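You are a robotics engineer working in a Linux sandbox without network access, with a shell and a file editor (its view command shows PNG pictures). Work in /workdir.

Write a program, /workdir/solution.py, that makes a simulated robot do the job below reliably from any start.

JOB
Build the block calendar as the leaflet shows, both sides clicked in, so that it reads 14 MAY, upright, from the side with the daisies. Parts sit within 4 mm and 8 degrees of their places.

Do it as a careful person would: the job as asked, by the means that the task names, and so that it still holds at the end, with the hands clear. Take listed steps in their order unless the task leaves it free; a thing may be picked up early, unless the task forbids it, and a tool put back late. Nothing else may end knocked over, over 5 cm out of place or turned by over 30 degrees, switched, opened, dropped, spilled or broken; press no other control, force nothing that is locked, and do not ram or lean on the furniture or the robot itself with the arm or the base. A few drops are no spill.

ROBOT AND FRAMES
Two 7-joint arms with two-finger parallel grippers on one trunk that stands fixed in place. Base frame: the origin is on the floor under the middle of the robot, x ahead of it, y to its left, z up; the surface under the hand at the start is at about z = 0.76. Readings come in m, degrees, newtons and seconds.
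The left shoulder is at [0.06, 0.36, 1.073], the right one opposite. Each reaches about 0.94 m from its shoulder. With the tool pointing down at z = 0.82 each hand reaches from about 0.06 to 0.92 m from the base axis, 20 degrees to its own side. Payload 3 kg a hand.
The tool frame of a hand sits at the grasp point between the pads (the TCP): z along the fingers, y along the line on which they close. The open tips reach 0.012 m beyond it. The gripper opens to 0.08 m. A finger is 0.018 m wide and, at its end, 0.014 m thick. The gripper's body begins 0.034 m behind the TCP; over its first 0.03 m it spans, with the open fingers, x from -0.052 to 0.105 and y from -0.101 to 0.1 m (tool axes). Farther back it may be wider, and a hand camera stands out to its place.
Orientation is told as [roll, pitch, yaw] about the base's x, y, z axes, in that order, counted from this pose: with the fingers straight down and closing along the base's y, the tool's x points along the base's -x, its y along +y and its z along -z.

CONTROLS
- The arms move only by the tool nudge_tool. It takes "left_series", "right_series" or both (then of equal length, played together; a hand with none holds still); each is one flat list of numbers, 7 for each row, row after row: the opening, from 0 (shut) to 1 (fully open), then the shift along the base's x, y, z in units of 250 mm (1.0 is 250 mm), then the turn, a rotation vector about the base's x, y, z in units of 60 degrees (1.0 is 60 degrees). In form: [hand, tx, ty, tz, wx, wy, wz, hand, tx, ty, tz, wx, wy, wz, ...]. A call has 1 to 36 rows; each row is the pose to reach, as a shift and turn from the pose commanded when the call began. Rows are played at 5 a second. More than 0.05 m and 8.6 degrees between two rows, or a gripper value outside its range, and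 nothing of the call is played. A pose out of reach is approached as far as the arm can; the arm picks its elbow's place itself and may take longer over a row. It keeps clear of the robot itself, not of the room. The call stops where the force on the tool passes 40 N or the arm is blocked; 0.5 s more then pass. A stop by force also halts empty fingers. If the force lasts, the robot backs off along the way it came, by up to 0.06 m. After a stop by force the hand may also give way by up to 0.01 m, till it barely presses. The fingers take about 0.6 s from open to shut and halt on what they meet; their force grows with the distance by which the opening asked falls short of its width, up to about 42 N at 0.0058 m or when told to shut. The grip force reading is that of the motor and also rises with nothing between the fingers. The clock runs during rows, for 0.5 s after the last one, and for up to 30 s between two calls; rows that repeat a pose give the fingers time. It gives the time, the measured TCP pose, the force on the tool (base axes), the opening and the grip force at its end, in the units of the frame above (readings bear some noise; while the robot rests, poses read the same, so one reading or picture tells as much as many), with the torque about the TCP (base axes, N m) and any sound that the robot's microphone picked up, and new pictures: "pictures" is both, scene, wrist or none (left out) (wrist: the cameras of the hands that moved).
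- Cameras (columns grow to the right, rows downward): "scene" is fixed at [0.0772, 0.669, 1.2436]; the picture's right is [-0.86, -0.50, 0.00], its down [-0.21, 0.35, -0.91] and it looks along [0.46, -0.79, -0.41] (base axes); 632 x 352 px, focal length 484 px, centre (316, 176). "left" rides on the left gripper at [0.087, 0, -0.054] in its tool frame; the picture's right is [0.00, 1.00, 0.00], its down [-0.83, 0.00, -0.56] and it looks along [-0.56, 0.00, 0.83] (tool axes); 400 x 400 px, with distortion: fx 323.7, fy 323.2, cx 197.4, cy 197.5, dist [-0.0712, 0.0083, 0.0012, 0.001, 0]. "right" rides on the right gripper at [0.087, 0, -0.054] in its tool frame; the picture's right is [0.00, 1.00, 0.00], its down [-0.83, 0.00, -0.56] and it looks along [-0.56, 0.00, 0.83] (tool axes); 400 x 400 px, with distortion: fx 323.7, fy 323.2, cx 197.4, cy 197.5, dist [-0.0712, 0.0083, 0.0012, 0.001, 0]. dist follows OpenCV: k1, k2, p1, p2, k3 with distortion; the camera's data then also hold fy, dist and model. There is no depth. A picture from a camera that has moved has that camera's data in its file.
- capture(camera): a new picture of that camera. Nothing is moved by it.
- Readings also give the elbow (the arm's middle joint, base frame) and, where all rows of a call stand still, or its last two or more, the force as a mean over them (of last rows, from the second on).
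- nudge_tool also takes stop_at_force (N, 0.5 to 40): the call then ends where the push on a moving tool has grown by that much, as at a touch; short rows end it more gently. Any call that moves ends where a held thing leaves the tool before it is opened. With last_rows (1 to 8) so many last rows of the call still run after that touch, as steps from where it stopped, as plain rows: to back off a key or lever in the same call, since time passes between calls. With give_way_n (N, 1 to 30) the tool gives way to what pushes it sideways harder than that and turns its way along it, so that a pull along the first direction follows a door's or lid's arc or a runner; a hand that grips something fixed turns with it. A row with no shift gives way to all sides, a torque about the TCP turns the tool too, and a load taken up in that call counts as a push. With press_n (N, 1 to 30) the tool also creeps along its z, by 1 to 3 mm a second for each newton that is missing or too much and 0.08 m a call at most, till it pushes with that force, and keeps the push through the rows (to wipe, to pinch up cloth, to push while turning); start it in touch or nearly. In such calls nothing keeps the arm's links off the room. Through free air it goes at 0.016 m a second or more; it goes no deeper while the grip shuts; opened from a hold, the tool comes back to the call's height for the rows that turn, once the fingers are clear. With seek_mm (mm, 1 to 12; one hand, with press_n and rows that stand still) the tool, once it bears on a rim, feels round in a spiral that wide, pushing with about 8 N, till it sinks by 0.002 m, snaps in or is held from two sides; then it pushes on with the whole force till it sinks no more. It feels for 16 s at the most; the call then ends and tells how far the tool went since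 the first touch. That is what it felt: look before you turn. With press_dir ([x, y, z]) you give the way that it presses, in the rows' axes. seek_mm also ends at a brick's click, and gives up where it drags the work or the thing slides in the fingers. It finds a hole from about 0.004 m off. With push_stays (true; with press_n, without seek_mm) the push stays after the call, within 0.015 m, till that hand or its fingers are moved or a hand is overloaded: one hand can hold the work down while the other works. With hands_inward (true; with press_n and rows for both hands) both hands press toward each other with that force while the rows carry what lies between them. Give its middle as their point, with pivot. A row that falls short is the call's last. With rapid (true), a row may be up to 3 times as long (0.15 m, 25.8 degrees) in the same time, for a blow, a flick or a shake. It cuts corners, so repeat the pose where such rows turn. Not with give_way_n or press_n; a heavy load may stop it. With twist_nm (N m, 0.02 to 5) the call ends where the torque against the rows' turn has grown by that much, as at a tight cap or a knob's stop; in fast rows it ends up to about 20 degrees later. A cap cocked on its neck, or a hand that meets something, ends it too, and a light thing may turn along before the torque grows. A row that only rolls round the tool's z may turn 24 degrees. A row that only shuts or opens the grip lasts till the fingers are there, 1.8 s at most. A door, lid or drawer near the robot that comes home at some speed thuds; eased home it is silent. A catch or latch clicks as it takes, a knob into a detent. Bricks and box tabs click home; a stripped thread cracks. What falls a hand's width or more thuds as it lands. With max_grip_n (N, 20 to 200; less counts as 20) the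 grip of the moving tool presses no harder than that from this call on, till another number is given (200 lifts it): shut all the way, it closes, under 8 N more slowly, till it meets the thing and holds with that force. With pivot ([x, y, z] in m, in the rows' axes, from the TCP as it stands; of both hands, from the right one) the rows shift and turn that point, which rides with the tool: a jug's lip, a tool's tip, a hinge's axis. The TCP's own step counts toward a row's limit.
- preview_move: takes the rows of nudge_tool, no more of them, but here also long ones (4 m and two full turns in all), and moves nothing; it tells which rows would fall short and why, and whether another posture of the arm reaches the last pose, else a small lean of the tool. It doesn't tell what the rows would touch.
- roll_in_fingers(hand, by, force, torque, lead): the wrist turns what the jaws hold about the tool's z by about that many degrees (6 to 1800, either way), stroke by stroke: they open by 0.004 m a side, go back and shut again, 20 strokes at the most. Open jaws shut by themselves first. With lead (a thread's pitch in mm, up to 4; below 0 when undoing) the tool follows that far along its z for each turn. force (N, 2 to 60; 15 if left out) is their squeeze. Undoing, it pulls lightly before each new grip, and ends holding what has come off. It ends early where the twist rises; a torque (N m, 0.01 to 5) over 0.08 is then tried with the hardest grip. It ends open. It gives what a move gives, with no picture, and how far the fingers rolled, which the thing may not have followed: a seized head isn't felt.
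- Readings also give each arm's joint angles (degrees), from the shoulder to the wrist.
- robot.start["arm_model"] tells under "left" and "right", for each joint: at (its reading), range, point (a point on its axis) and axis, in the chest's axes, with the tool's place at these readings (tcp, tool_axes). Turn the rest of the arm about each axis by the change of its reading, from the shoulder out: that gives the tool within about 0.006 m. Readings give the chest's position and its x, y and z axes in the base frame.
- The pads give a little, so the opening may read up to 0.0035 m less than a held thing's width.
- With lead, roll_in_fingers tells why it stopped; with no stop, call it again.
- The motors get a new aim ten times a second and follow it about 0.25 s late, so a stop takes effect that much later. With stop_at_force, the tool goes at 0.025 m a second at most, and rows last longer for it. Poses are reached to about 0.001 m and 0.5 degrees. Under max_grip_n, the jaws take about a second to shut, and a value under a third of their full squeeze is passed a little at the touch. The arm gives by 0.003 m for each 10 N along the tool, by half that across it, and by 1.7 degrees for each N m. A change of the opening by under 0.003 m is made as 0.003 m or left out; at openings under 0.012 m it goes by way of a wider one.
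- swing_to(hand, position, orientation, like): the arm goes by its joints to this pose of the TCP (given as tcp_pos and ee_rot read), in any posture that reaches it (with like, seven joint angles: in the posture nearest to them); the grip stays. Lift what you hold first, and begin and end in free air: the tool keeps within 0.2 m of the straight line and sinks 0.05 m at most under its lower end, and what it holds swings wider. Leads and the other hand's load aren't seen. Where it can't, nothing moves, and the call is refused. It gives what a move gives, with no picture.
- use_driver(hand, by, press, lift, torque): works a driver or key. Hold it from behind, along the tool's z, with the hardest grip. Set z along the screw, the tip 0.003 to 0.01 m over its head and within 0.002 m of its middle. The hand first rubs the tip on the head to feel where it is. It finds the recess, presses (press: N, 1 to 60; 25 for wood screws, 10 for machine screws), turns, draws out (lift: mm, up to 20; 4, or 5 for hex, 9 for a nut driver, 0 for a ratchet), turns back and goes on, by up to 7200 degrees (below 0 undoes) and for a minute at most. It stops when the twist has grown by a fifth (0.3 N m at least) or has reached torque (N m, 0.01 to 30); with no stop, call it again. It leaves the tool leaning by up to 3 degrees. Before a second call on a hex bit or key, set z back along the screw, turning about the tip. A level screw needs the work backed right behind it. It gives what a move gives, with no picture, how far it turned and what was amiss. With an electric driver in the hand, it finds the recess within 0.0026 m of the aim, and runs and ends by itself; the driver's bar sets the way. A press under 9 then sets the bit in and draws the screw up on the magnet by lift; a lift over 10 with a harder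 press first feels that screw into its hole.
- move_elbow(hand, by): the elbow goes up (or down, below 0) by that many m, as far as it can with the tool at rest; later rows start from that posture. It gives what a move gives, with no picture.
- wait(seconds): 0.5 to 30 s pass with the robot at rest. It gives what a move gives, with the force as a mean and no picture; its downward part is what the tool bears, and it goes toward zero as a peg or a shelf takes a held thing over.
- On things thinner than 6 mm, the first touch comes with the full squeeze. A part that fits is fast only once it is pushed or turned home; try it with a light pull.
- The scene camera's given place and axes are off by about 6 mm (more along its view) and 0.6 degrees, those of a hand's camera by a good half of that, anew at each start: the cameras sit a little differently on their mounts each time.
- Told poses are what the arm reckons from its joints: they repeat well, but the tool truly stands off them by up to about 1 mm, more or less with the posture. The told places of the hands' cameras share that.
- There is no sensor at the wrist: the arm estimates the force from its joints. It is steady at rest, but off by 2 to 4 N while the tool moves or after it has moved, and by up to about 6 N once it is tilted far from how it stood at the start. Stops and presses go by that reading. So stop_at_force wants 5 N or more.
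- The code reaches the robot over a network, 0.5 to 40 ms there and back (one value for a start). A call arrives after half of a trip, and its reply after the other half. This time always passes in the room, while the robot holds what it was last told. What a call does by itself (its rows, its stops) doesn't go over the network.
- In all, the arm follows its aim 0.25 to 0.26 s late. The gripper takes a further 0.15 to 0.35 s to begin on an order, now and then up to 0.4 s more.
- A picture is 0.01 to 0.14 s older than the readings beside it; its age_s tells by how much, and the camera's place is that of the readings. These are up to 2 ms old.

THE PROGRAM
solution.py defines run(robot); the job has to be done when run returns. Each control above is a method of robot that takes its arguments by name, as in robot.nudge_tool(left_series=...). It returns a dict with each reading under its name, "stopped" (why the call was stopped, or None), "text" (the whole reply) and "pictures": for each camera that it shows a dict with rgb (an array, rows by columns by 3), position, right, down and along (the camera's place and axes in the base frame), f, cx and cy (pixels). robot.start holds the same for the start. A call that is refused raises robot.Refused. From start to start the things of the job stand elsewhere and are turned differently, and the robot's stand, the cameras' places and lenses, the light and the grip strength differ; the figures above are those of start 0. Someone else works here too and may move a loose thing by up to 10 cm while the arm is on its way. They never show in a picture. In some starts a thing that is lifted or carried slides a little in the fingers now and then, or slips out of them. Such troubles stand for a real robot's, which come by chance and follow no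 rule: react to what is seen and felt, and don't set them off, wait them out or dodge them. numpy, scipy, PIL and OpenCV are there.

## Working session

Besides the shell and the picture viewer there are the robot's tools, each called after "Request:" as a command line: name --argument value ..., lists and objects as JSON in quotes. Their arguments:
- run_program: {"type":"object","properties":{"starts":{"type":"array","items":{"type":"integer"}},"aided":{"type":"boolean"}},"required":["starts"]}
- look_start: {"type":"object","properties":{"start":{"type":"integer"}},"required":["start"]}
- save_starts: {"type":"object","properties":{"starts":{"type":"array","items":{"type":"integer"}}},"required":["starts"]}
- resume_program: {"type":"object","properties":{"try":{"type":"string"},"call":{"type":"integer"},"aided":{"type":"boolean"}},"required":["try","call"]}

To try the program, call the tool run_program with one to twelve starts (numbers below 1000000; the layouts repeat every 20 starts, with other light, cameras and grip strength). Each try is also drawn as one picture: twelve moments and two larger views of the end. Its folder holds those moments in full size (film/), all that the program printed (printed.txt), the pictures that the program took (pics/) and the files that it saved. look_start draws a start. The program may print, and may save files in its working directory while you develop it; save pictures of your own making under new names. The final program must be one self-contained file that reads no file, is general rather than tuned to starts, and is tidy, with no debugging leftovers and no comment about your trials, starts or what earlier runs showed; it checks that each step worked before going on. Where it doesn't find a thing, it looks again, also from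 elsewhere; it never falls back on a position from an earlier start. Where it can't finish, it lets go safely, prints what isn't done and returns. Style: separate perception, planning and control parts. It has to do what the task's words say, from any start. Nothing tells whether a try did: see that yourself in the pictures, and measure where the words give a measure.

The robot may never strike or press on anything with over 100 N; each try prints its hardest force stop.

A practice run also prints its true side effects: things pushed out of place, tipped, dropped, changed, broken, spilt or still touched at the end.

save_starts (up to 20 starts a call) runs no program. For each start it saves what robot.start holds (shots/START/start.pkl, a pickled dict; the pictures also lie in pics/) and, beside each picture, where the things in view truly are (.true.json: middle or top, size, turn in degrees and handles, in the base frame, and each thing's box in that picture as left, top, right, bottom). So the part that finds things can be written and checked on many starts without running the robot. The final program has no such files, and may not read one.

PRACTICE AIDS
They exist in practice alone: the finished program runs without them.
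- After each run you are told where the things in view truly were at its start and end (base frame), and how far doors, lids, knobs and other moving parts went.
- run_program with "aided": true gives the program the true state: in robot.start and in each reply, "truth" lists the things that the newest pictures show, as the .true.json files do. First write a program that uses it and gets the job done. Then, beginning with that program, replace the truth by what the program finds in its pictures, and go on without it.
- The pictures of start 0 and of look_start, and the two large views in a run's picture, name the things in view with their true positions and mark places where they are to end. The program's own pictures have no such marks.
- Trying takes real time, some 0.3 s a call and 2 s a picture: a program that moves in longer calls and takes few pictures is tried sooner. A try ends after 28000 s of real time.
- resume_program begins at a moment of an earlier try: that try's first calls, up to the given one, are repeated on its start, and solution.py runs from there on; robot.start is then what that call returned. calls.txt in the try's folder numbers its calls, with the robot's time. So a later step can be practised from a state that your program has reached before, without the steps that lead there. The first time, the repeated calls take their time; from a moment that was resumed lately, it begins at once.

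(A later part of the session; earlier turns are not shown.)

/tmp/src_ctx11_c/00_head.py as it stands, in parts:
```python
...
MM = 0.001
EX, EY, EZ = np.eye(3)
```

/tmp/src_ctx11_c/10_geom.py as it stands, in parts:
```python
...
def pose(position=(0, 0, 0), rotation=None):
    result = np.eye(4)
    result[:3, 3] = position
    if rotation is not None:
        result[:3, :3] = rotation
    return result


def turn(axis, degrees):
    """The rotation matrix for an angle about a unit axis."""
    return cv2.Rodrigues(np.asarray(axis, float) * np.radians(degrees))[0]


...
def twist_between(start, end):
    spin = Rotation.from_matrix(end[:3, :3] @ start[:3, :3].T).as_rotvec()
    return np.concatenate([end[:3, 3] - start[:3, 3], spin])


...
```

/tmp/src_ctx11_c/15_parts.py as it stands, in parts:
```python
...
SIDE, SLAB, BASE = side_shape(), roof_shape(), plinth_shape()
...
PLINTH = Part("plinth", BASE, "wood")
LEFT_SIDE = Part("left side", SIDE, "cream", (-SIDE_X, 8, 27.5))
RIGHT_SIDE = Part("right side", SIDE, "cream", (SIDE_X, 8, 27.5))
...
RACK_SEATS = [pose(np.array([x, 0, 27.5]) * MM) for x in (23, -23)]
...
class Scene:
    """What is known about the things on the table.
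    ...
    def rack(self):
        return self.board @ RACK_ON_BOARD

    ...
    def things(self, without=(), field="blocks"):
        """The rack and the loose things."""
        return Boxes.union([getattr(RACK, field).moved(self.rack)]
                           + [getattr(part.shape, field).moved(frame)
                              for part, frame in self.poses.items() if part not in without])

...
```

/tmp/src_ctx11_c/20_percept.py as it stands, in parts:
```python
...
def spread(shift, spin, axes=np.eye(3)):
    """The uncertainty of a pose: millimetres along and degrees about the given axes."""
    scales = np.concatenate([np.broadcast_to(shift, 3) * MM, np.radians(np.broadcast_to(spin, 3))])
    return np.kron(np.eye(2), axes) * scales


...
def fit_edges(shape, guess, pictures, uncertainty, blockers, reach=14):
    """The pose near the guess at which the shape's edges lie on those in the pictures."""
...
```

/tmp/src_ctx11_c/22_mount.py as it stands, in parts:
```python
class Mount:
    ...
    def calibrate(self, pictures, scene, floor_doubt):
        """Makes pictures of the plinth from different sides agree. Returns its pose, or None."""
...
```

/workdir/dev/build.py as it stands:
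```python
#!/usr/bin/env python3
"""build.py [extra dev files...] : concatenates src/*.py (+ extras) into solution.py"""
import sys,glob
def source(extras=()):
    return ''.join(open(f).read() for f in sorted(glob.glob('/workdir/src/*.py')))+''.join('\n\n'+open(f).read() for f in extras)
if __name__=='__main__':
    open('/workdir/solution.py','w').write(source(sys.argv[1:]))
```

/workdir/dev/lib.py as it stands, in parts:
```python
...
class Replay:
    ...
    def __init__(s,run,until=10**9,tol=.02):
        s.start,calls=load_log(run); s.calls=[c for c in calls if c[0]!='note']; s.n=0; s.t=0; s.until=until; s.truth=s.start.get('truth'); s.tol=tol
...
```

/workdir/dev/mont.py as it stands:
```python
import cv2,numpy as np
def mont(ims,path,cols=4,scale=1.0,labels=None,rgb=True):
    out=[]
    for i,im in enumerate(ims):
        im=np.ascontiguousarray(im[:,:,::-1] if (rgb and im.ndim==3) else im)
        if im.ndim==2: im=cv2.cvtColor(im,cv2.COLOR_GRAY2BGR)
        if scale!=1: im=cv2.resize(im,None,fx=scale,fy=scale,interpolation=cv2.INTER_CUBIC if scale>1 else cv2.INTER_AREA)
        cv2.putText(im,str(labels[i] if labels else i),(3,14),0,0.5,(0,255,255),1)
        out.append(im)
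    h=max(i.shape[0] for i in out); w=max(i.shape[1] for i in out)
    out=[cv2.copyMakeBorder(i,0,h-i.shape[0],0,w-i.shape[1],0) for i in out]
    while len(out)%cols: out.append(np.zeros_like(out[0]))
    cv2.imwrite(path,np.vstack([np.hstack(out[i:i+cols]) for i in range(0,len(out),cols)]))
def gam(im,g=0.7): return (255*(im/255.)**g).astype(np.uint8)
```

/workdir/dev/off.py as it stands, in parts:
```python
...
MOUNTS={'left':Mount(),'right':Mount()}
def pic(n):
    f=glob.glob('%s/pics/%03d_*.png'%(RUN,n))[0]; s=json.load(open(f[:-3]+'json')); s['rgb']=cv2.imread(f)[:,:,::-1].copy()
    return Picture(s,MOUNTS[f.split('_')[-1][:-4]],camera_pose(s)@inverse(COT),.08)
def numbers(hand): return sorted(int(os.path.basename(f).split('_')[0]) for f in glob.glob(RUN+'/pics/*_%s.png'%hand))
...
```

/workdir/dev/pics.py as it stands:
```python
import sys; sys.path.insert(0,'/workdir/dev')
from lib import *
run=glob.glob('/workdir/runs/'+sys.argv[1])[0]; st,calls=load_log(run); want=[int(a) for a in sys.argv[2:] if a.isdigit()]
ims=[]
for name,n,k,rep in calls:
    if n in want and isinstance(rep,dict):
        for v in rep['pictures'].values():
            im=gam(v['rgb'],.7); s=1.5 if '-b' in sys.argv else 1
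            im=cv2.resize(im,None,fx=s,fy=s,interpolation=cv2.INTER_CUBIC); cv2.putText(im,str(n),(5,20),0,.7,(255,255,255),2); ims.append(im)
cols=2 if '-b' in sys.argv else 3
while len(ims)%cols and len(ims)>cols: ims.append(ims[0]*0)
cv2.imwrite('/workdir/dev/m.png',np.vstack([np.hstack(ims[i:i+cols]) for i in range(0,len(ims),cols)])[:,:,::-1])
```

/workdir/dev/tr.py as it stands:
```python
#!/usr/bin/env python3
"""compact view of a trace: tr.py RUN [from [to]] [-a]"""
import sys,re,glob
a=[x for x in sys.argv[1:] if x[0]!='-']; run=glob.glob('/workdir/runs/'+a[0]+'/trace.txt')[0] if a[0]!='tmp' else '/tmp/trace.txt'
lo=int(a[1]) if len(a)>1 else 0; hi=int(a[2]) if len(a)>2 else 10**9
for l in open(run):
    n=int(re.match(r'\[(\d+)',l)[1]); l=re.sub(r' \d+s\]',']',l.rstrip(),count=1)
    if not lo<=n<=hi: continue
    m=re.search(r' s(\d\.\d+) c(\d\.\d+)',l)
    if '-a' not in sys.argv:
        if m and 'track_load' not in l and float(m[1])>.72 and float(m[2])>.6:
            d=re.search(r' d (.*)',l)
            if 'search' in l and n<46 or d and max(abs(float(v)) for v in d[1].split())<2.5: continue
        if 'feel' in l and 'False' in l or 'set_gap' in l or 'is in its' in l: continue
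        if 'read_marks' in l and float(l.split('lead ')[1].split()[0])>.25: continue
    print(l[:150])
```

```bash
cd /workdir && python3 dev/tr.py 057_start244 0 135 -a | cut -c1-170 | head -150; cat dev/logrobot.py; ls runs/057_start244
```

```text
[9] search plinth s0.72 c0.60 v1.00 n61 dbt0.00 at [ 0.723 -0.032  0.785]
[23] calibrate True 0.7 2.7 -4.5 0.3 -0.3 0.0
[29] search plinth s0.93 c0.82 v1.00 n55 dbt0.01 at [ 0.727 -0.041  0.781]
[43] calibrate True 0.3 -1.1 -0.8 -0.1 -0.1 0.3
[43] track_calendar s0.67 c0.79 v1.87 n112 d -1.9 -0.2 0.6 -0.1 0.1 0.3
[43] search roof s0.98 c0.91 v1.00 n66 dbt0.00 at [ 0.621 -0.091  0.771]
[43] search blue cube s0.85 c0.98 v1.00 n15 dbt0.06 at [0.606 0.25  0.784]
[43] search pink cube s0.66 c0.97 v1.00 n30 dbt0.02 at [0.699 0.138 0.781]
[43] search yellow bar s0.90 c0.99 v1.00 n23 dbt0.00 at [ 0.73  -0.277  0.772]
[43] search orange bar s1.00 c0.96 v1.00 n37 dbt0.00 at [ 0.588 -0.208  0.773]
[43] search green bar s0.71 c1.00 v1.00 n21 dbt0.06 at [ 0.585 -0.326  0.773]
[45] track right side s0.92 c0.94 v0.97 n16 d 3.9 -0.4 0.0 0.0 -0.0 -0.4
[45] sits right side False off -219.5 33.0 -2.5 0.1 0.0 -0.3
[45] TRANSFER right side left w8 [ 0. -0. 27.] [0.766 0.136 0.834] yaw 0 tilt 8 -> [ 0.734 -0.084  0.837] yaw 0 tilt 8 True
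[49] track right side s0.74 c0.81 v0.97 n21 d -0.3 1.4 -0.1 -0.0 -0.0 0.2
[49] search right side s0.78 c0.82 v0.97 n20 dbt0.00 at [0.767 0.137 0.806]
[52] feel left False z 0.8339 err -0.1 0.4 -0.4 -0.1 0.1 -0.1 F [-0.3, 0.0, 1.2]
[54] set_gap left 7.9 36N q [ -6.  52.  30.  84. -36.  45.  38.]
[54] sits right side False off -220.8 32.7 -2.7 0.1 -0.0 -0.1
[57] track_load right side s1.00 c0.93 v1.00 n18 d(tool) -4.2 0.3 6.4 -0.1 -0.5 0.0
[57] track_calendar s0.62 c0.56 v1.22 n73 d -0.7 2.1 0.2 -0.0 -0.2 -0.6
[57] search roof s0.71 c0.79 v0.66 n60 dbt0.24 at [ 0.707 -0.037  0.804]
[59] track_load right side s1.00 c0.93 v1.00 n18 d(tool) -0.2 -0.0 0.3 -0.0 -0.1 -0.0
[59] track_calendar s0.60 c0.66 v1.18 n71 d 4.8 -0.2 -0.8 0.0 0.2 -0.0
[59] search roof s0.64 c0.80 v0.74 n61 dbt0.25 at [ 0.706 -0.036  0.803]
[61] track_calendar s0.57 c0.80 v0.76 n46 d 3.6 -2.2 -0.9 0.0 0.1 -0.1
[61] search_calendar s0.57 c0.80 v0.76 n46 d 3.6 -2.2 -0.9 0.0 0.1 -0.0
[63] track_calendar s0.56 c0.81 v0.77 n46 d -0.1 -0.1 -0.0 0.0 -0.0 0.0
[63] search roof s0.53 c0.72 v1.00 n41 dbt0.28 at [ 0.73  -0.037  0.787]
[63] search pink cube s0.64 c0.49 v0.44 n6 dbt0.04 at [0.687 0.118 0.784]
[63] search_calendar s0.57 c0.81 v0.77 n46 d -0.1 2.3 -0.0 0.0 -0.0 0.0
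[65] track_calendar s0.65 c0.83 v0.77 n46 d -0.2 0.0 0.1 -0.0 0.0 0.0
[65] search roof s0.64 c0.53 v1.00 n45 dbt0.23 at [ 0.706 -0.045  0.798]
[65] search pink cube s1.00 c0.95 v0.23 n4 dbt0.04 at [0.699 0.136 0.786]
[65] search_calendar s0.65 c0.83 v0.77 n46 d -0.2 0.0 0.1 -0.0 0.0 0.0
[66] track_calendar s0.64 c0.79 v0.77 n46 d -0.0 -0.0 -0.0 0.0 -0.0 -0.1
[66] search pink cube s1.00 c0.94 v0.23 n4 dbt0.04 at [0.699 0.136 0.786]
[66] search_calendar s0.64 c0.79 v0.77 n46 d -0.0 -0.0 -0.0 0.0 -0.0 -0.1
[67] track_calendar s0.66 c0.81 v0.77 n46 d 0.0 0.0 0.0 0.0 -0.0 0.0
[67] search pink cube s1.00 c0.94 v0.23 n4 dbt0.04 at [0.699 0.136 0.786]
[67] search_calendar s0.66 c0.81 v0.77 n46 d 0.0 0.0 0.0 0.0 -0.0 0.0
[67] >> Trying again: the calendar isn't seen well enough.
[69] track_load right side s0.75 c0.89 v1.00 n19 d(tool) -0.3 0.0 -0.3 0.1 0.2 -0.0
[70] feel left True z 0.8442 err 0.6 0.0 4.0 0.1 0.0 0.1 F [0.3, -0.4, 0.2]
[77] track right side s0.49 c0.82 v1.00 n14 d -0.6 1.4 -0.0 -0.0 -0.0 -0.8
[77] search right side s0.80 c0.89 v0.95 n20 dbt0.11 at [0.793 0.107 0.77 ]
[77] track right side s0.60 c0.92 v0.95 n20 d 0.1 -2.1 0.0 0.8 -0.1 -1.0
[79] track right side s0.65 c0.90 v0.95 n27 d 2.7 0.3 1.2 7.5 -0.7 -0.4
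[79] search right side s0.52 c0.91 v0.95 n27 dbt0.13 at [0.793 0.107 0.77 ]
[81] track right side s0.47 c0.88 v0.87 n17 d 2.4 -0.2 -1.2 -6.7 0.5 1.4
[81] search right side s0.59 c0.88 v0.82 n17 dbt0.12 at [0.799 0.107 0.769]
[81] track right side s0.59 c0.90 v1.00 n61 d 0.0 0.0 -0.0 0.1 0.0 -0.0
[81] track right side s0.51 c0.89 v0.95 n51 d -0.1 -0.1 0.4 0.9 0.2 0.3
[81] search_tumbled right side s0.59 c0.90 v1.00 n61 dbt0.08 n=2 at [0.792 0.106 0.776] tilt 25 d -4.0 -1.8 5.0 -0.8 -170.1 -47.9
[81] read_ends right side lead 2.35 turned 0
[84] track_calendar s0.93 c0.91 v0.40 n24 d 3.0 2.6 -0.9 -0.0 0.1 -0.1
[84] track right side s0.96 c0.88 v0.95 n27 d -2.7 1.0 -5.2 -0.7 -4.6 -0.4
[84] track right side s0.69 c0.90 v1.00 n90 d 0.2 -0.1 -0.6 -0.4 -0.4 0.1
[84] track right side s0.62 c0.88 v0.99 n86 d 1.2 -0.4 3.0 2.0 -0.4 -0.1
[84] search_tumbled right side s0.62 c0.88 v0.99 n86 dbt0.32 n=3 at [0.79  0.106 0.774] tilt 26 d 1.2 -0.4 3.0 2.0 -0.4 -0.1
[85] track_calendar s0.93 c0.91 v0.40 n24 d 2.9 2.6 -0.9 -0.0 0.1 -0.1
[85] search right side s0.80 c0.87 v0.95 n28 dbt0.09 at [0.789 0.107 0.77 ]
[85] track right side s0.78 c0.87 v0.95 n26 d -0.0 0.0 -0.4 -0.5 0.3 0.1
[85] hunt right side lead [0.789 0.107 0.77 ]
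[86] track_calendar s0.93 c0.91 v0.40 n24 d 3.0 2.5 -0.9 -0.0 0.1 -0.1
[86] track right side s0.78 c0.87 v0.95 n26 d 0.0 -0.1 -0.0 0.0 -0.0 0.0
[86] search right side s0.82 c0.87 v0.95 n28 dbt0.08 at [0.792 0.107 0.771]
[86] read_ends right side lead 1.29 turned 180
[88] track_calendar s0.84 c0.90 v0.38 n23 d 3.1 3.3 -0.9 0.0 0.1 -0.3
[88] track right side s0.79 c0.93 v0.95 n21 d 1.7 -0.1 -4.3 6.0 0.9 -0.4
[88] search right side s0.62 c0.93 v0.95 n19 dbt0.09 at [0.792 0.107 0.769]
[88] track right side s0.67 c0.90 v0.95 n45 d -4.3 2.7 -16.8 -44.0 -10.4 2.2
[88] track right side s0.67 c0.90 v0.95 n45 d -1.6 0.2 4.2 -6.0 -0.9 0.3
[88] search_tumbled right side s0.67 c0.90 v0.95 n45 dbt0.32 n=2 at [0.789 0.107 0.77 ] tilt 0 d -1.6 0.2 4.2 -6.0 -0.9 0.3
[91] track right side s0.53 c0.86 v0.92 n19 d 1.9 0.2 4.2 -6.0 -0.8 -1.7
[91] search right side s0.62 c0.88 v0.82 n16 dbt0.13 at [0.799 0.107 0.769]
[91] track right side s0.79 c0.90 v1.00 n88 d -0.0 -0.0 -0.1 -0.2 0.1 0.0
[91] track right side s0.57 c0.88 v0.95 n65 d -1.2 0.0 -0.1 0.0 -0.0 1.8
[91] search_tumbled right side s0.79 c0.90 v1.00 n88 dbt0.32 n=3 at [0.792 0.106 0.775] tilt 27 d -0.6 -0.8 5.4 27.0 2.0 1.4
[92] search right side s0.47 c0.89 v0.69 n14 dbt0.15 at [0.808 0.107 0.768]
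[92] search right side s0.47 c0.89 v0.69 n14 dbt0.15 at [0.808 0.107 0.768]
[98] track_calendar s0.75 c0.85 v1.06 n64 d -2.7 3.1 -0.5 0.0 0.1 0.2
[98] track blue cube s0.49 c0.90 v1.00 n38 d -0.3 0.2 -0.0 -0.0 0.1 0.5
[98] search blue cube s0.62 c0.94 v1.00 n39 dbt0.06 at [0.605 0.252 0.781]
[98] search orange bar s0.64 c0.50 v0.74 n12 dbt0.06 at [ 0.638 -0.105  0.772]
[98] search right side s0.42 c0.88 v0.69 n18 dbt0.16 at [0.815 0.101 0.77 ]
[98] search right side s0.30 c0.62 v0.90 n26 dbt0.00 at [0.756 0.141 0.807]
[98] hunt right side lead [0.567 0.238 0.781]
[100] track right side s0.39 c0.28 v0.74 n16 d 4.2 2.3 -10.9 -0.0 -0.0 0.1
[102] track right side s0.28 c0.07 v0.85 n27 d -3.0 -3.5 -10.9 0.0 -0.0 0.8
[102] search right side s0.75 c0.56 v0.64 n8 dbt0.00 at [0.761 0.132 0.807]
[102] track right side s0.59 c0.56 v0.64 n7 d -0.0 -0.0 0.0 -0.2 0.0 -0.0
[102] >> Trying again: the right side isn't seen well enough.
[104] track right side s0.51 c0.54 v0.94 n19 d -1.9 0.7 -1.7 4.1 -7.2 -7.6
[106] track_calendar s0.79 c0.85 v0.62 n37 d 1.4 4.1 -0.9 0.0 0.2 0.1
[106] track right side s0.41 c0.91 v1.00 n17 d 1.9 3.8 -0.0 -0.2 0.0 -0.8
[106] search right side s0.48 c0.87 v0.93 n14 dbt0.00 at [0.763 0.14  0.807]
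[106] track right side s0.86 c0.90 v1.00 n45 d 0.1 -0.1 -0.3 -0.2 0.1 -0.1
[106] track right side s0.31 c0.72 v1.00 n35 d 2.2 4.0 -0.0 -0.2 -0.0 0.9
[106] search_tumbled right side s0.86 c0.90 v1.00 n45 dbt0.08 n=2 at [0.791 0.107 0.775] tilt 26 d 30.6 -25.3 -32.0 -50.4 82.4 -48.3
[106] read_ends right side lead 2.06 turned 0
[108] track right side s0.87 c0.88 v0.98 n24 d 0.2 1.6 -3.0 -1.6 -0.6 1.2
[108] track right side s0.82 c0.90 v1.00 n70 d -0.0 -0.0 -0.1 -0.1 0.0 0.0
[108] track right side s0.75 c0.90 v1.00 n70 d 0.0 -1.6 2.9 1.6 -0.4 -0.8
[108] search_tumbled right side s0.75 c0.90 v1.00 n70 dbt0.08 n=3 at [0.791 0.107 0.775] tilt 26 d 0.0 -1.6 2.9 1.6 -0.4 -0.8
[108] read_ends right side lead 5.09 turned 0
[108] sits right side False off -184.9 56.5 -33.9 -80.8 -50.8 -49.2
[110] track right side s0.91 c0.94 v0.97 n13 d 3.0 0.9 -0.0 -0.0 0.0 -0.8
[110] sits right side False off -260.9 29.4 -1.8 0.0 -0.0 -0.2
[110] TRANSFER right side left w8 [ 0.  1. 16.] [0.765 0.183 0.824] yaw -0 tilt 15 -> [ 0.734 -0.078  0.826] yaw 180 tilt 15 True
[112] track right side s0.83 c0.92 v0.92 n18 d 2.5 -0.0 -3.5 -0.2 -1.8 0.1
[112] search right side s0.61 c0.92 v1.00 n18 dbt0.00 at [0.762 0.183 0.807]
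[115] feel left False z 0.8198 err 0.1 0.1 -0.3 0.2 0.0 -0.1 F [0.2, -0.7, 1.3]
[117] set_gap left 7.9 36N q [ -7.  66.  37.  59. -31.  77.  25.]
[117] sits right side False off -260.8 32.0 -5.3 1.8 -0.2 -0.2
[121] track_load right side s0.87 c0.89 v0.92 n30 d(tool) -3.3 0.4 3.3 0.0 0.4 0.0
[121] track_calendar s0.57 c0.76 v1.38 n83 d 4.0 -4.1 -0.2 0.0 -0.0 -0.0
[121] search roof s0.62 c0.59 v0.93 n82 dbt0.23 at [ 0.749 -0.056  0.799]
[123] track_calendar s0.70 c0.78 v1.29 n78 d 1.1 -3.0 -0.4 0.0 -0.3 -0.1
[125] track_load right side s0.87 c0.89 v0.92 n30 d(tool) -0.4 -0.0 0.2 0.1 -0.0 0.0
[125] track_calendar s0.69 c0.74 v1.33 n80 d 3.2 -6.1 -0.2 -0.1 0.2 -0.0
[125] search roof s0.69 c0.62 v0.88 n56 dbt0.25 at [ 0.743 -0.037  0.797]
[125] search orange bar s0.71 c0.86 v0.36 n6 dbt0.09 at [ 0.593 -0.222  0.771]
[127] track_load right side s0.90 c0.88 v0.92 n30 d(tool) -0.1 -0.0 0.1 0.0 0.0 0.0
[127] track_calendar s0.62 c0.66 v1.27 n76 d -3.1 -0.9 0.6 0.1 -0.1 0.1
[128] feel left False z 0.8320 err 0.1 0.2 2.3 -0.0 0.0 -0.1 F [0.5, 0.6, 3.6]
[129] feel left True z 0.8314 err 3.0 -0.5 36.5 -0.3 -0.5 -0.0 F [0.6, 1.7, 1.0]
[130] feel left True z 0.8312 err 1.8 -1.9 34.8 -0.2 -0.5 -0.1 F [-0.9, 3.2, 3.5]
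[135] >> Trying again: the right side doesn't click in.
import pickle as _pickle, time as _time
class LogRobot:
    """dev only: records every call so that a try can be replayed offline"""
    def __init__(s,robot):
        s.r=robot; s.start=robot.start; s.Refused=robot.Refused; s.f=open('log.pkl','wb'); s.n=0; s.truth=robot.start.get('truth'); s.t=0
        _pickle.dump(s.strip(robot.start),s.f)
    def strip(s,rep):
        rep=dict(rep)
        rep['pictures']={k:{a:b for a,b in v.items() if a!='rgb'} for k,v in (rep.get('pictures') or {}).items()}
        return rep
    def note(s,**k): _pickle.dump(('note',s.n,k,None),s.f); s.f.flush()
    def __getattr__(s,name):
        def call(**k):
            s.n+=1
            try: rep=getattr(s.r,name)(**k)
            except s.Refused as e:
                print('REFUSED',s.n,name,e); _pickle.dump((name,s.n,k,str(e)),s.f); raise
            s.truth=rep.get('truth',s.truth); s.t=rep.get('t',s.t)
            _pickle.dump((name,s.n,k,s.strip(rep)),s.f); s.f.flush()
            return rep
        return call
NAMES={'green month bar':GREEN_BAR,'orange month bar':ORANGE_BAR,'yellow month bar':YELLOW_BAR,'pink date cube':PINK_CUBE,'blue date cube':BLUE_CUBE,'calendar roof':ROOF,'calendar plinth':PLINTH}
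def true_scene(truth):
    b=([t for t in truth if t['name']=='teal work board']+[dict(centre=np.array(t['centre'])-[.032,0,0],yaw=-90) for t in truth if t['name']=='calendar plinth']+[dict(centre=np.array(t['centre'])-[.07,.177,0],yaw=-90) for t in sorted(truth,key=lambda t:t['centre'][1]) if t['name']=='calendar side'])[0]
    sc=Scene(pose((*b['centre'][:2],.766),turn(EZ,b['yaw'])))
    sc.poses[PLINTH]=pose(sc.board[:3,3]+[.032,0,.016],turn(EZ,-90))
    sides=sorted([t for t in truth if t['name']=='calendar side'],key=lambda t:t['centre'][1])
    for p,t in zip((RIGHT_SIDE,LEFT_SIDE),sides): sc.poses[p]=pose(np.array(t['centre'])-[0,0,.0013],turn(EZ,t['yaw']))
    for t in truth:
        if t['name'] in NAMES:
            p=NAMES[t['name']]; sc.poses[p]=pose(np.array(t['centre'])+[0,0,.002*(p is PLINTH)],turn(EZ,t['yaw']))
    return sc
def tilt(frame): return np.degrees(np.arccos(min(np.abs(frame[2, :3]).max(), 1.0)))
calls.txt
film
film.png
log.pkl
pics
printed.txt
scenes.pkl
solution.py
trace.txt
```

```bash
cd /workdir && python3 dev/pics.py 057_start244 11 15 21 57 59 61 121 127 40
```

```text
(no output)
```

View /workdir/dev/m.png

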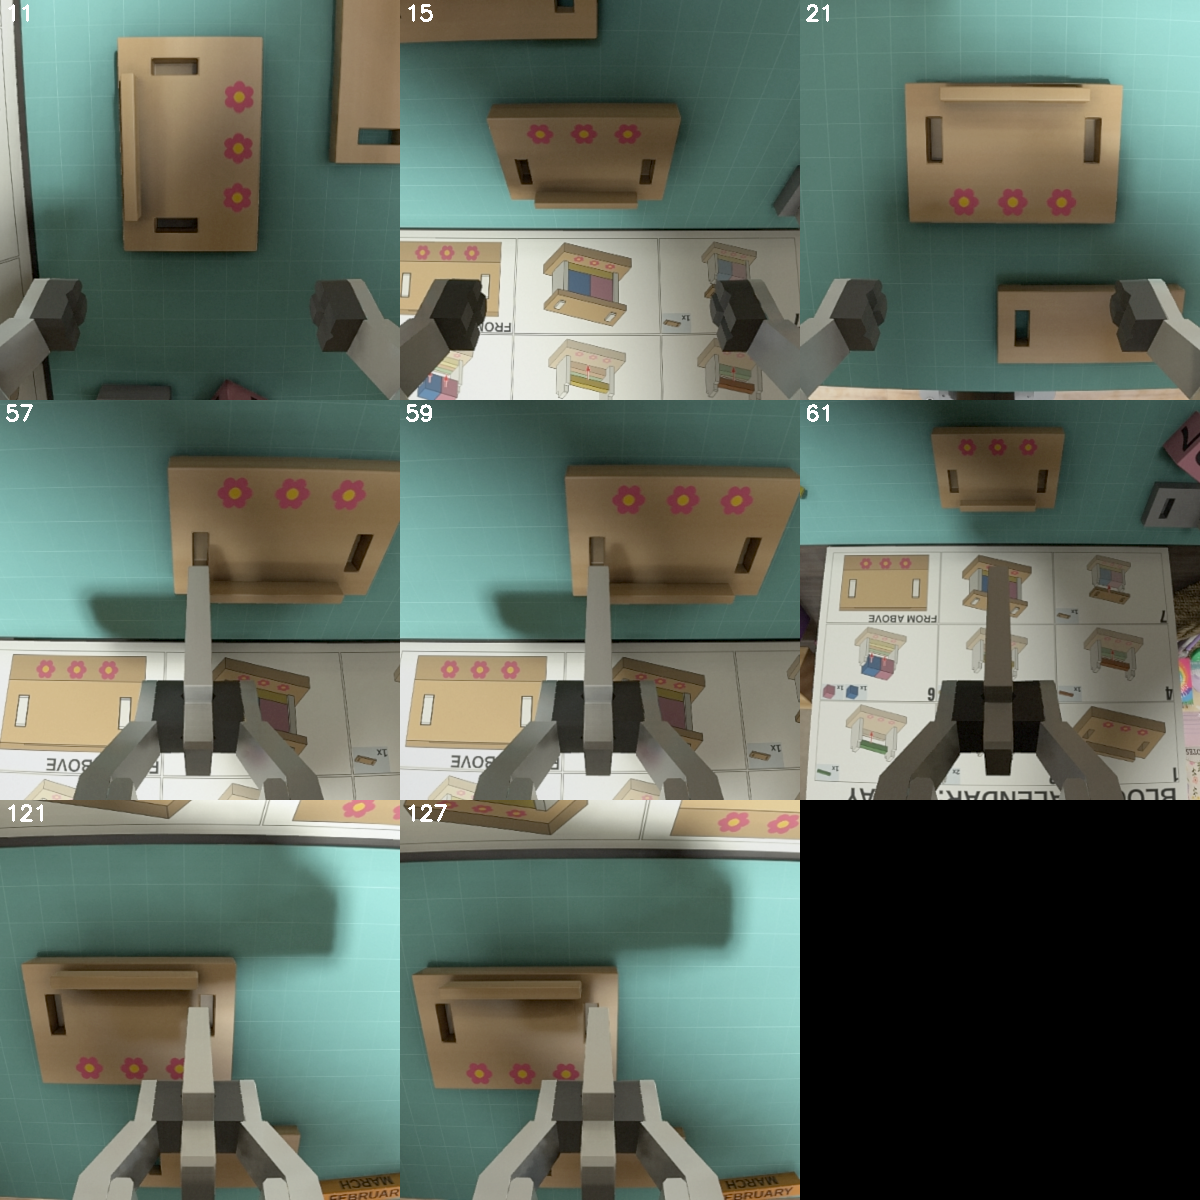

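```bash
cd /workdir && cat src/22_mount.py && sed -n 1,260p src/20_percept.py
```

```text
class Mount:
    """How a hand's camera truly sits: a correction to the place that it is told to have."""

    def __init__(self):
        self.correction = np.eye(4)
        self.slack = 6 * MM

    def calibrate(self, pictures, scene, floor_doubt):
        """Makes pictures of the plinth from different sides agree. Returns its pose, or None."""
        plinth, blockers = scene.poses[PLINTH], scene.things(without=[PLINTH])
        doubts = spread((4, 4, 8), 0.6), spread((20, 20, floor_doubt / MM), (0.15, 0.15, 10))
        prior = np.diag(np.concatenate([np.diag(doubt) for doubt in doubts]) ** -2)
        level = BASE.resting(turn(EZ, heading(plinth[:, 0])), *plinth[:2, 3], scene.floor)
        for doubt, reach in ((spread(5, (1, 1, 2)), 24), (spread(1.5, 1), 8), (spread(1, 1), 6)):
            fits = [(picture, fit_edges(BASE, plinth, [picture], doubt, blockers, reach))
                    for picture in pictures]
            terms = [self._equations(picture, fit, plinth) for picture, fit in fits
                     if fit.support > 0.5]
            if len(terms) < 4:
                break
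            slopes, misfits = (np.array(field) for field in zip(*terms))
            drift = np.concatenate([twist_between(np.eye(4), self.correction),
                                    twist_between(level, plinth)])
            weights = np.ones(len(terms))
            for _ in range(5):
                change = np.linalg.solve(
                    np.einsum("n,nij,nik->jk", weights, slopes, slopes) + prior,
                    np.einsum("n,nij,ni->j", weights, slopes, misfits) - prior @ drift)
                left_over = np.linalg.norm(misfits - slopes @ change, axis=1)
                weights = 1 / (1 + (left_over / 4) ** 2)
            self.correction = self.correction @ twisted(np.eye(4), change[:6])
            plinth = twisted(plinth, change[6:])
        else:
            if (left_over < 5).sum() >= max(4, len(pictures) - 2):
                self.slack = 1.5 * MM
                return plinth
        self.correction = np.eye(4)
        return None

    @staticmethod
    def _equations(picture, fit, plinth):
        """How one sighting depends on the mount's and the plinth's errors, in its own sigmas."""
        axes, eye = picture.camera[:3, :3], picture.camera[:3, 3]
        lever = np.cross(axes.T, plinth[:3, 3] - eye).T
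        effect = np.block([[axes, lever], [np.zeros((3, 3)), axes]])
        scatter = np.linalg.inv(fit.information + np.eye(6)) + spread(0.25, 0.1) ** 2
        weight = np.linalg.inv(np.linalg.cholesky(scatter))
        return weight @ np.hstack([-effect, np.eye(6)]), weight @ twist_between(plinth, fit.pose)


# ======================================================================================
# Perception
# ======================================================================================

# Colours as (log red/green, log blue/green), with their spread along and across the hue.
COLOURS = {
    "teal": (-0.42, -0.10, 0.11, 0.08), "cream": (0.05, -0.12, 0.10, 0.07),
    "wood": (0.24, -0.39, 0.11, 0.06), "green": (-0.39, -0.62, 0.18, 0.10),
    "orange": (0.46, -0.76, 0.15, 0.08), "yellow": (0.15, -1.05, 0.28, 0.09),
    "pink": (0.47, 0.04, 0.14, 0.08), "blue": (-0.46, 0.30, 0.14, 0.08),
    "purple": (0.42, 0.68, 0.22, 0.10),
}
# What a colour may pass for from afar, where it is thin or in glare, and how much that counts.
LOOKALIKES = [("orange", "wood", 0.5), ("pink", "cream", 0.3), ("wood", "cream", 0.3),
              ("yellow", "cream", 0.25)]


def camera_pose(shot):
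    """The place that a picture's camera is told to have: x right, y down, z along its view."""
    axes = np.column_stack([shot["right"], shot["down"], shot["along"]])
    return pose(shot["position"], Rotation.from_matrix(axes).as_matrix())


class Picture:
    """A picture of a hand's camera, freed of distortion."""

    def __init__(self, shot, mount, tool, gap):
        lens = np.array([[shot["f"], 0, shot["cx"]], [0, shot.get("fy", shot["f"]), shot["cy"]],
                         [0, 0, 1.0]])
        height, width = shot["rgb"].shape[:2]
        maps = cv2.initUndistortRectifyMap(lens, np.array(shot.get("dist", np.zeros(5))), None,
                                           lens, (width, height), cv2.CV_32FC1)
        self.rgb = cv2.remap(shot["rgb"].astype(np.float32), *maps, cv2.INTER_CUBIC,
                             borderMode=cv2.BORDER_REPLICATE).clip(0, 255)
        self.told = camera_pose(shot)
        self.lens, self.size, self.tool, self.mount = lens, np.array([width, height]), tool, mount
        self.fingers = finger_boxes(gap).moved(tool)
        self.range = (self.told[2, 3] - TABLE_HEIGHT) / max(-self.told[2, 2], 0.3)

    @property
    def camera(self):
        return self.told @ self.mount.correction

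    def homogeneous(self, points):
        camera = self.camera
        return (np.asarray(points) - camera[:3, 3]) @ camera[:3, :3] @ self.lens.T

    def project(self, points):
        scaled = self.homogeneous(points)
        return scaled[..., :2] / np.maximum(scaled[..., 2:], 1e-3)

    def on_plane(self, pixels, height):
        """Where the pixels' rays meet the level plane at that height."""
        camera = self.camera
        rays = np.insert(pixels, 2, 1.0, axis=1) @ np.linalg.inv(self.lens).T @ camera[:3, :3].T
        return camera[:3, 3] + rays * ((height - camera[2, 3]) / np.minimum(rays[:, 2:], -1e-3))

    def shows(self, points, blockers=None, border=3):
        """Tells for each point whether it is in the picture and not hidden."""
        pixels = self.project(points)
        seen = ((pixels > border) & (pixels < self.size - 1 - border)).all(1)
        hiders = [self.fingers.grown(self.mount.slack)] + ([blockers] if blockers else [])
        seen[seen] = ~Boxes.union(hiders).hide(points[seen], self.camera[:3, 3])
        return seen

    def likeness(self):
        """For each colour and pixel, how probable it is that the pixel has that colour."""
        return classify_colours(self.rgb, LOOKALIKES if self.range > 0.27 else [])

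    def edginess(self):
        """How near each pixel is to an edge: one image for each 30 degrees, stacked in rows."""
        smooth = cv2.GaussianBlur(self.rgb, (0, 0), 1.0)
        down, right = np.gradient(2 * smooth / (3 + 0.02 * smooth.mean(2, keepdims=True)),
                                  axis=(0, 1))
        window, images = (1 + 2 * round(1.2 * MM * self.lens[0, 0] / self.range),) * 2, []
        for way in np.exp(1j * np.radians(range(0, 180, 30))):
            change = (right + 1j * down) * np.complex64(way).conj()
            contrast = np.linalg.norm(change.imag, axis=2) - np.linalg.norm(change.real, axis=2)
            images.append(cv2.blur(cv2.dilate(1 - 2 / (2 + contrast.clip(0)), np.ones(window)),
                                   window))
        return np.vstack(images)


def sample(image, pixels, interpolation=cv2.INTER_LINEAR):
    """The image's values at an array of pixels that has at least two leading axes."""
    grid = pixels.reshape(len(pixels), -1, 2).astype(np.float32)
    values = cv2.remap(image, grid, None, interpolation, borderMode=cv2.BORDER_REPLICATE)
    return values.reshape(pixels.shape[:-1] + image.shape[2:])


def classify_colours(rgb, lookalikes):
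    """The colours' probabilities in a picture, whose cast is judged by the board's teal."""
    smooth = np.sqrt(cv2.GaussianBlur(rgb * rgb, (0, 0), 1.2))
    logs = np.log(smooth + 4)
    chroma = np.dstack([logs[..., 0] - logs[..., 1], logs[..., 2] - logs[..., 1]])
    cast = chroma - np.float32(COLOURS["teal"][:2])
    board = (np.abs(cast) < 0.2).all(2) & (smooth[..., 1] > 25) & (smooth[..., 1] < 245)
    if board.sum() > 3000:
        chroma -= 0.7 * np.median(cast[board], axis=0)
    noise = (2.5 / (smooth[..., 1] + 4)) ** 2
    glare = 0.1 * np.clip((smooth.max(2) - 235) / 20, 0, 1)
    scores = {}
    for name, (red, blue, along, across) in COLOURS.items():
        hue = unit(np.float32([red, blue]))
        offset = chroma - np.float32([red, blue])
        radial, lateral = offset @ hue, offset @ np.float32([-hue[1], hue[0]])
        misfit = (radial ** 2 / (along ** 2 + noise + glare * (radial < 0) * (red ** 2 + blue ** 2))
                  + lateral ** 2 / (across ** 2 + noise + 0.1 * glare))
        scores[name] = (1 + misfit / 8) ** -5
    total = sum(scores.values()) + 0.002
    likeness = {name: (score / total).astype(np.float32) for name, score in scores.items()}
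    for name, other, share in lookalikes:
        likeness[name] = likeness[name] + np.float32(share * scores[other] / total)
    return likeness


def spread(shift, spin, axes=np.eye(3)):
    """The uncertainty of a pose: millimetres along and degrees about the given axes."""
    scales = np.concatenate([np.broadcast_to(shift, 3) * MM, np.radians(np.broadcast_to(spin, 3))])
    return np.kron(np.eye(2), axes) * scales


class Traces:
    """The contrast across short pieces of a shape's edges, as the pictures show it.

    grain: by how many pixels a piece may be off; more than one where it is close to the lens
    """

    STEP = 0.5
    PIECE = 14
    SAMPLES = np.linspace(-0.9, 0.9, 9)

    def __init__(self, shape, frame, pictures, blockers, reach):
        self.offsets = np.arange(-reach, reach + self.STEP / 2, self.STEP)
        blockers = Boxes.union([shape.solids.moved(frame), blockers])
        found = [self._trace(shape, frame, picture, blockers) for picture in pictures]
        self.slopes, self.contrast, self.weights = (np.concatenate(field) for field in zip(*found))
        self.grain = np.maximum(0.33 * MM * np.linalg.norm(self.slopes[:, :3], axis=1), 1.0)

    def _trace(self, shape, frame, picture, blockers):
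        ends = apply(frame, shape.edges)
        lengths = np.linalg.norm(np.diff(picture.project(ends), axis=1)[:, 0], axis=1)
        lengths[(picture.homogeneous(ends)[..., 2] < 0.01).any(1)] = 0
        counts = np.where(lengths < 7, 0, np.clip(np.round(lengths / self.PIECE), 1, 30))
        edge = np.repeat(np.arange(len(ends)), counts.astype(int))
        rank = np.arange(len(edge)) - np.searchsorted(edge, edge)
        share = (1 - 4 / lengths[edge]) / counts[edge]
        along = (2 / lengths[edge])[:, None] + share[:, None] * (
            rank[:, None] + 0.5 + self.SAMPLES / 2)
        points = ends[edge, :1] + along[..., None] * np.diff(ends, axis=1)[edge]
        seen = picture.shows(points[:, ::4].reshape(-1, 3), blockers).reshape(-1, 3).all(1)
        insets = shape.edge_insets(apply(inverse(frame), picture.camera[:3, 3]))
        points = (points + (insets @ frame[:3, :3].T)[edge, None])[seen]
        if not len(points):
            return np.zeros((0, 6)), np.zeros((0, len(self.offsets))), np.zeros(0)

        pixels = picture.project(points)
        way = pixels[:, -1] - pixels[:, 0]
        length = np.linalg.norm(way, axis=1)
        normal = way[:, ::-1] * (-1, 1) / length[:, None]
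        steps = np.arange(-2, len(self.offsets) + 2) * self.STEP + self.offsets[0]
        grid = pixels[:, :, None] + normal[:, None, None] * steps[:, None]
        profile = sample(picture.rgb, grid).mean(1)
        change = np.linalg.norm(profile[:, 4:] - profile[:, :-4], axis=2)
        contrast = change / (3.0 + 0.02 * profile[:, 2:-2].mean(2))

        middle = points[:, len(self.SAMPLES) // 2]
        nudged = picture.project(middle[:, None] + np.eye(3) * 1e-5)
        slope = ((nudged - picture.project(middle)[:, None]) @ normal[..., None])[..., 0] / 1e-5
        slopes = np.hstack([slope, np.cross(middle - frame[:3, 3], slope)])
        return slopes, contrast, np.minimum(length / self.PIECE, 1.2)

    def best_twist(self, uncertainty):
        """Tries a grid of poses for the one that lays the most edge on contrast."""
        effect = self.slopes @ uncertainty
        directions = np.linalg.svd(effect * self.weights[:, None], full_matrices=False)[2][:3]
        grids = []
        for direction in directions:
            moves = np.abs(effect @ direction)
            pixels = max(np.percentile(moves, 85), 0.75 * moves.max(), 1e-3)
            count = int(min(2.5 * pixels, self.offsets[-1]) / 1.2)
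            grids.append(np.arange(-count, count + 1) * 1.2 / pixels)
        trials = np.stack(np.meshgrid(*grids), -1).reshape(-1, 3) @ directions
        merit = np.pad(self.contrast / (self.contrast + 4), ((0, 0), (1, 1)), constant_values=0.2)
        index = (trials @ effect.T - self.offsets[0]) / self.STEP + 1.5
        index = np.clip(index, 0, merit.shape[1] - 1).astype(int)
        score = merit[np.arange(len(merit)), index] @ self.weights / self.weights.sum()
        return uncertainty @ trials[np.argmax(score - 0.004 * (trials ** 2).sum(1))]

    def matches(self, twist, tolerance):
        """For each piece the place and the strength of the peak that fits this twist best."""
        before, peak, after = self.contrast[:, :-2], self.contrast[:, 1:-1], self.contrast[:, 2:]
        places = self.offsets[1:-1] + self.STEP / 2 * (before - after) / np.minimum(
            before - 2 * peak + after, -1e-6)
        strength = np.where((peak > before) & (peak >= after), np.clip((peak - 1) / 2, 0, 1), 0)
        misfit = (places - (self.slopes @ twist)[:, None]) / self.grain[:, None]
        nearness = np.exp(-0.5 * (misfit / tolerance) ** 2)
        best = np.arange(len(peak)), np.argmax(strength * np.sqrt(peak) * nearness, axis=1)
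        return places[best], strength[best]


class Sighting:
    """A fitted pose.

    support: the share of the visible edges that the pictures bear out
    length: how many pieces of edge are visible
    firmness: the support in that level direction in which it is least
    colour: the share of the visible faces that has the part's colour
    doubt: what speaks against it otherwise
    """

    def __init__(self, frame, support=0.0, length=0.0, information=np.zeros((6, 6))):
        self.pose, self.support, self.length, self.information = frame, support, length, information
        self.firmness = self.colour = self.in_view = self.doubt = 0.0

    @property
    def merit(self):
        return (self.support * min(self.colour / 0.7, 1.0) * min(self.in_view / 0.5, 1.0)
                - self.doubt)

    @property
    def rank(self):
        """Of two sightings of the same part, the one of higher rank is to be believed."""
        return self.merit + 0.6 * self.colour


def fit_edges(shape, guess, pictures, uncertainty, blockers, reach=14):
    """The pose near the guess at which the shape's edges lie on those in the pictures."""
    traces = Traces(shape, guess, pictures, blockers, reach)
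    if len(traces.weights) < 6:
        return Sighting(guess)
    frame = twisted(guess, traces.best_twist(uncertainty))
    prior = np.linalg.inv(uncertainty @ uncertainty.T)
    for tolerance in (2.5, 1.5, 1.0):
        traces = Traces(shape, frame, pictures, blockers, 5)
        if len(traces.weights) < 6:
            return Sighting(guess)
        twist, drift = np.zeros(6), twist_between(guess, frame)
        for _ in range(4):
            places, strength = traces.matches(twist, tolerance)
            misfit = (places - traces.slopes @ twist) / traces.grain
            weights = (traces.weights * strength / (1 + (2 * misfit / tolerance) ** 2) ** 1.5
                       / (0.6 * traces.grain) ** 2)
            information = traces.slopes.T @ (traces.slopes * weights[:, None])
            twist = np.linalg.solve(information + prior,
                                    traces.slopes.T @ (weights * places) - prior @ drift)
        frame = twisted(frame, twist)
    borne_out = traces.weights * np.minimum(2 * strength, 1) * (np.abs(misfit) < 1.0)
    length = traces.weights.sum()
    sighting = Sighting(frame, borne_out.sum() / length, length, information)
    ways = traces.slopes[:, :2].T / np.linalg.norm(traces.slopes[:, :3], axis=1)
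    sighting.firmness = np.linalg.eigvals(np.linalg.solve(
        ways * traces.weights @ ways.T + 2 * np.eye(2), ways * borne_out @ ways.T)).real.min()
    return sighting
```

```bash
cd /workdir && python3 dev/build.py >/dev/null; cat dev/lib.py | head -20; cat > /tmp/t1.py <<'E'
exec(open('/workdir/dev/off.py').read())
RUN=glob.glob('/workdir/runs/057_start244')[0]
print(numbers('left')[:14], numbers('right')[:14])
bx,by=.695,-.04
for hand,guess in (('left',(.723,-.032,.785)),('left',(.727,-.04,.782)),('right',(.727,-.04,.782))):
    sc=Scene(pose((bx,by,.766),turn(EZ,-90))); sc.poses[PLINTH]=pose(guess,turn(EZ,-90))
    for side,seat in zip((RIGHT_SIDE,LEFT_SIDE),RACK_SEATS): sc.poses[side]=sc.rack@seat; sc.read.add(side)
    m=MOUNTS[hand]; m.__init__()
    ps=[pic(n) for n in numbers(hand)[4:11]]
    for p in ps:
        f=fit_edges(BASE,sc.poses[PLINTH],[p],spread(5,(1,1,2)),sc.things([PLINTH]),24)
        print('  first',round(f.support,2),(f.pose[:3,3]*1000).round(1))
    pl=m.calibrate(ps,sc,1*MM)
    print(hand,pl[:3,3] if pl is not None else None,(twist_between(np.eye(4),m.correction)*[1000,1000,1000,57.3,57.3,57.3]).round(2))
    for p in ps:
        f=fit_edges(BASE,pl,[p],spread(1,1),sc.things([PLINTH]),6)
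        g=fit_edges(BASE,pl,[p],spread(6,3),sc.things([PLINTH]),14)
        print('  ',round(f.support,2),(twist_between(pl,f.pose)*[1000,1000,1000,57.3,57.3,57.3]).round(1),round(g.support,2),(twist_between(pl,g.pose)*[1000,1000,1000,57.3,57.3,57.3]).round(1))
E
python3 /tmp/t1.py; cat runs/057_start244/pics/002_left.json | tr -d ' \n' | cut -c1-600
```

```text
import sys,glob,pickle,json,time,os
sys.path.insert(0,'/workdir/dev')
for _f in sorted(glob.glob('/workdir/src/*.py')): exec(compile(open(_f).read(),_f,'exec'))
from mont import *
np.set_printoptions(precision=3,suppress=True,linewidth=160)
exec(open('/workdir/dev/logrobot.py').read())
def load_log(run):
    f=open(run+'/log.pkl','rb'); start=pickle.load(f); calls=[]
    try:
        while True: calls.append(pickle.load(f))
    except (EOFError,pickle.UnpicklingError): pass
    files={k:sorted(glob.glob('%s/pics/*_%s.png'%(run,k)),key=lambda f:int(os.path.basename(f).split('_')[0])) for k in('left','right','scene')}
    def fill(rep,n):
        for k,v in rep['pictures'].items(): v['file']=files[k].pop(0); v['rgb']=cv2.imread(v['file'])[:,:,::-1].copy()
    fill(start,0)
    for name,n,k,rep in calls:
        if isinstance(rep,dict): fill(rep,n)
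    return start,calls
def all_truth(n):
    d={}
[0, 2, 8, 10, 13, 15, 18, 20, 23, 25, 28, 63, 73, 75] [0, 4, 34, 36, 39, 41, 44, 46, 49, 51, 54, 57, 183, 192]
  first 0.94 [727.5 -40.9 768.7]
  first 0.58 [729.  -35.  783.2]
  first 0.82 [730.1 -36.6 779.2]
  first 0.47 [724.7 -31.8 782.9]
  first 0.59 [728.5 -40.  777.1]
  first 0.7 [726.8 -37.  778. ]
  first 0.96 [724.  -37.2 769.5]
left [ 0.726 -0.037  0.782] [ 0.71  2.72 -4.53  0.28 -0.3   0.05]
   0.64 [ 0.1 -0.2 -0.5  0.   0.2  0. ] 0.94 [ 1.8 -2.5 -8.2 -0.2 -0.2  0.1]
   0.76 [-0.1  0.  -0.2 -0.1  0.1 -0.1] 1.0 [ 3.5 -4.5 -8.  -0.4 -0.8 -0. ]
   0.82 [ 1.9  0.2  1.6  0.1 -0.9  0.1] 0.82 [ 1.9  0.2  1.6  0.4 -1.1  0.2]
   0.47 [ 0.2 -0.6 -0.6  1.1  0.8 -0.1] 0.92 [ 1.9 -6.9 -8.   0.7  0.6 -0.2]
   0.5 [-0.   0.  -0.5 -0.  -0.3  0.2] 0.65 [ 3.  -6.1 -1.9  0.5  0.5  0.1]
   0.69 [-0.3  0.5  0.9 -0.3  0.1  0.1] 0.97 [ 1.3 -3.  -8.4 -0.2 -0.5  0.1]
   0.58 [-0.3 -0.4 -1.2  0.8 -0.2 -0.2] 0.96 [-1.  -0.6 -7.5 -0.6 -1.2 -0. ]
  first 0.94 [727.5 -40.9 768.7]
  first 1.0 [729.3 -43.5 769.2]
  first 1.0 [735.3 -39.9 770.7]
  first 0.92 [728.1 -45.2 769.1]
  first 0.97 [723.6 -47.8 771.9]
  first 0.97 [728.3 -40.5 768.6]
  first 0.96 [724.  -37.2 769.5]
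left [ 0.728 -0.04   0.781] [ -0.65   1.13 -12.61  -0.48   0.12  -0.3 ]
   0.94 [ 0.1 -0.1  0.2  0.5  0.2  0. ] 0.94 [ 0.1 -0.1  0.2  0.6  0.2  0. ]
   1.0 [-0.   0.   0.1  0.2 -0.7  0.1] 1.0 [-0.   0.   0.1  0.2 -0.9  0.1]
   1.0 [ 0.   0.  -0.1  0.2  0.1  0.1] 1.0 [ 0.   0.  -0.1  0.2  0.1  0.2]
   0.92 [-0.1 -0.1 -0.3  0.   0.5 -0.1] 0.92 [-0.1 -0.1 -0.3  0.   0.6 -0.1]
   0.97 [ 0.  -0.  -0.1 -0.1 -0.   0. ] 0.97 [ 0.  -0.1 -0.1 -0.1 -0.   0. ]
   0.97 [-0.   0.1  0.1 -0.4  0.3 -0. ] 0.97 [-0.   0.1  0.1 -0.5  0.3 -0. ]
   0.96 [-0.  -0.1 -0.  -0.1 -0.4  0. ] 0.96 [-0.  -0.1 -0.  -0.1 -0.4  0. ]
  first 0.91 [728.  -41.9 781.1]
  first 0.99 [728.5 -41.8 780.9]
  first 1.0 [729.1 -41.2 781.7]
  first 0.99 [728.6 -40.2 781.5]
  first 0.9 [728.3 -40.2 781.3]
  first 0.85 [727.1 -40.9 782. ]
  first 0.98 [727.3 -41.7 781. ]
right [ 0.728 -0.041  0.782] [ 0.29 -1.14 -0.74 -0.13 -0.06  0.33]
   0.91 [ 0.1  0.1 -0.  -0.2 -0.1 -0. ] 0.91 [ 0.1  0.1 -0.  -0.2 -0.1 -0. ]
   0.99 [-0.2 -0.1 -0.1  0.   0.1  0.1] 0.99 [-0.2 -0.1 -0.1  0.1  0.1  0.1]
   1.0 [ 0.1  0.1 -0.   0.1 -0.   0. ] 1.0 [ 0.1  0.1 -0.   0.1 -0.   0. ]
   0.99 [-0.   0.1 -0.2  0.  -0.1 -0. ] 0.99 [-0.   0.1 -0.2  0.  -0.1 -0. ]
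   0.9 [ 0.1 -0.   0.2  0.1  0.4  0.1] 0.9 [ 0.1 -0.   0.2  0.1  0.5  0.1]
   0.85 [ 0.1 -0.   0.2  0.2 -0.2 -0.2] 0.85 [ 0.2 -0.   0.2  0.2 -0.2 -0.2]
   0.98 [-0.  -0.1 -0.   0.   0.5 -0. ] 0.98 [-0.  -0.1  0.   0.1  0.6 -0. ]
{"position":[0.5161,0.1996,1.2138],"right":[0.0039,1.0,0.0038],"down":[0.961,-0.0048,0.2766],"along":[0.2767,0.0026,-0.961],"f":323.7,"cx":197.4,"cy":197.5,"fy":323.2,"dist":[-0.0712,0.0083,0.0012,0.001,0],"model":"radial","age_s":0.055}
```

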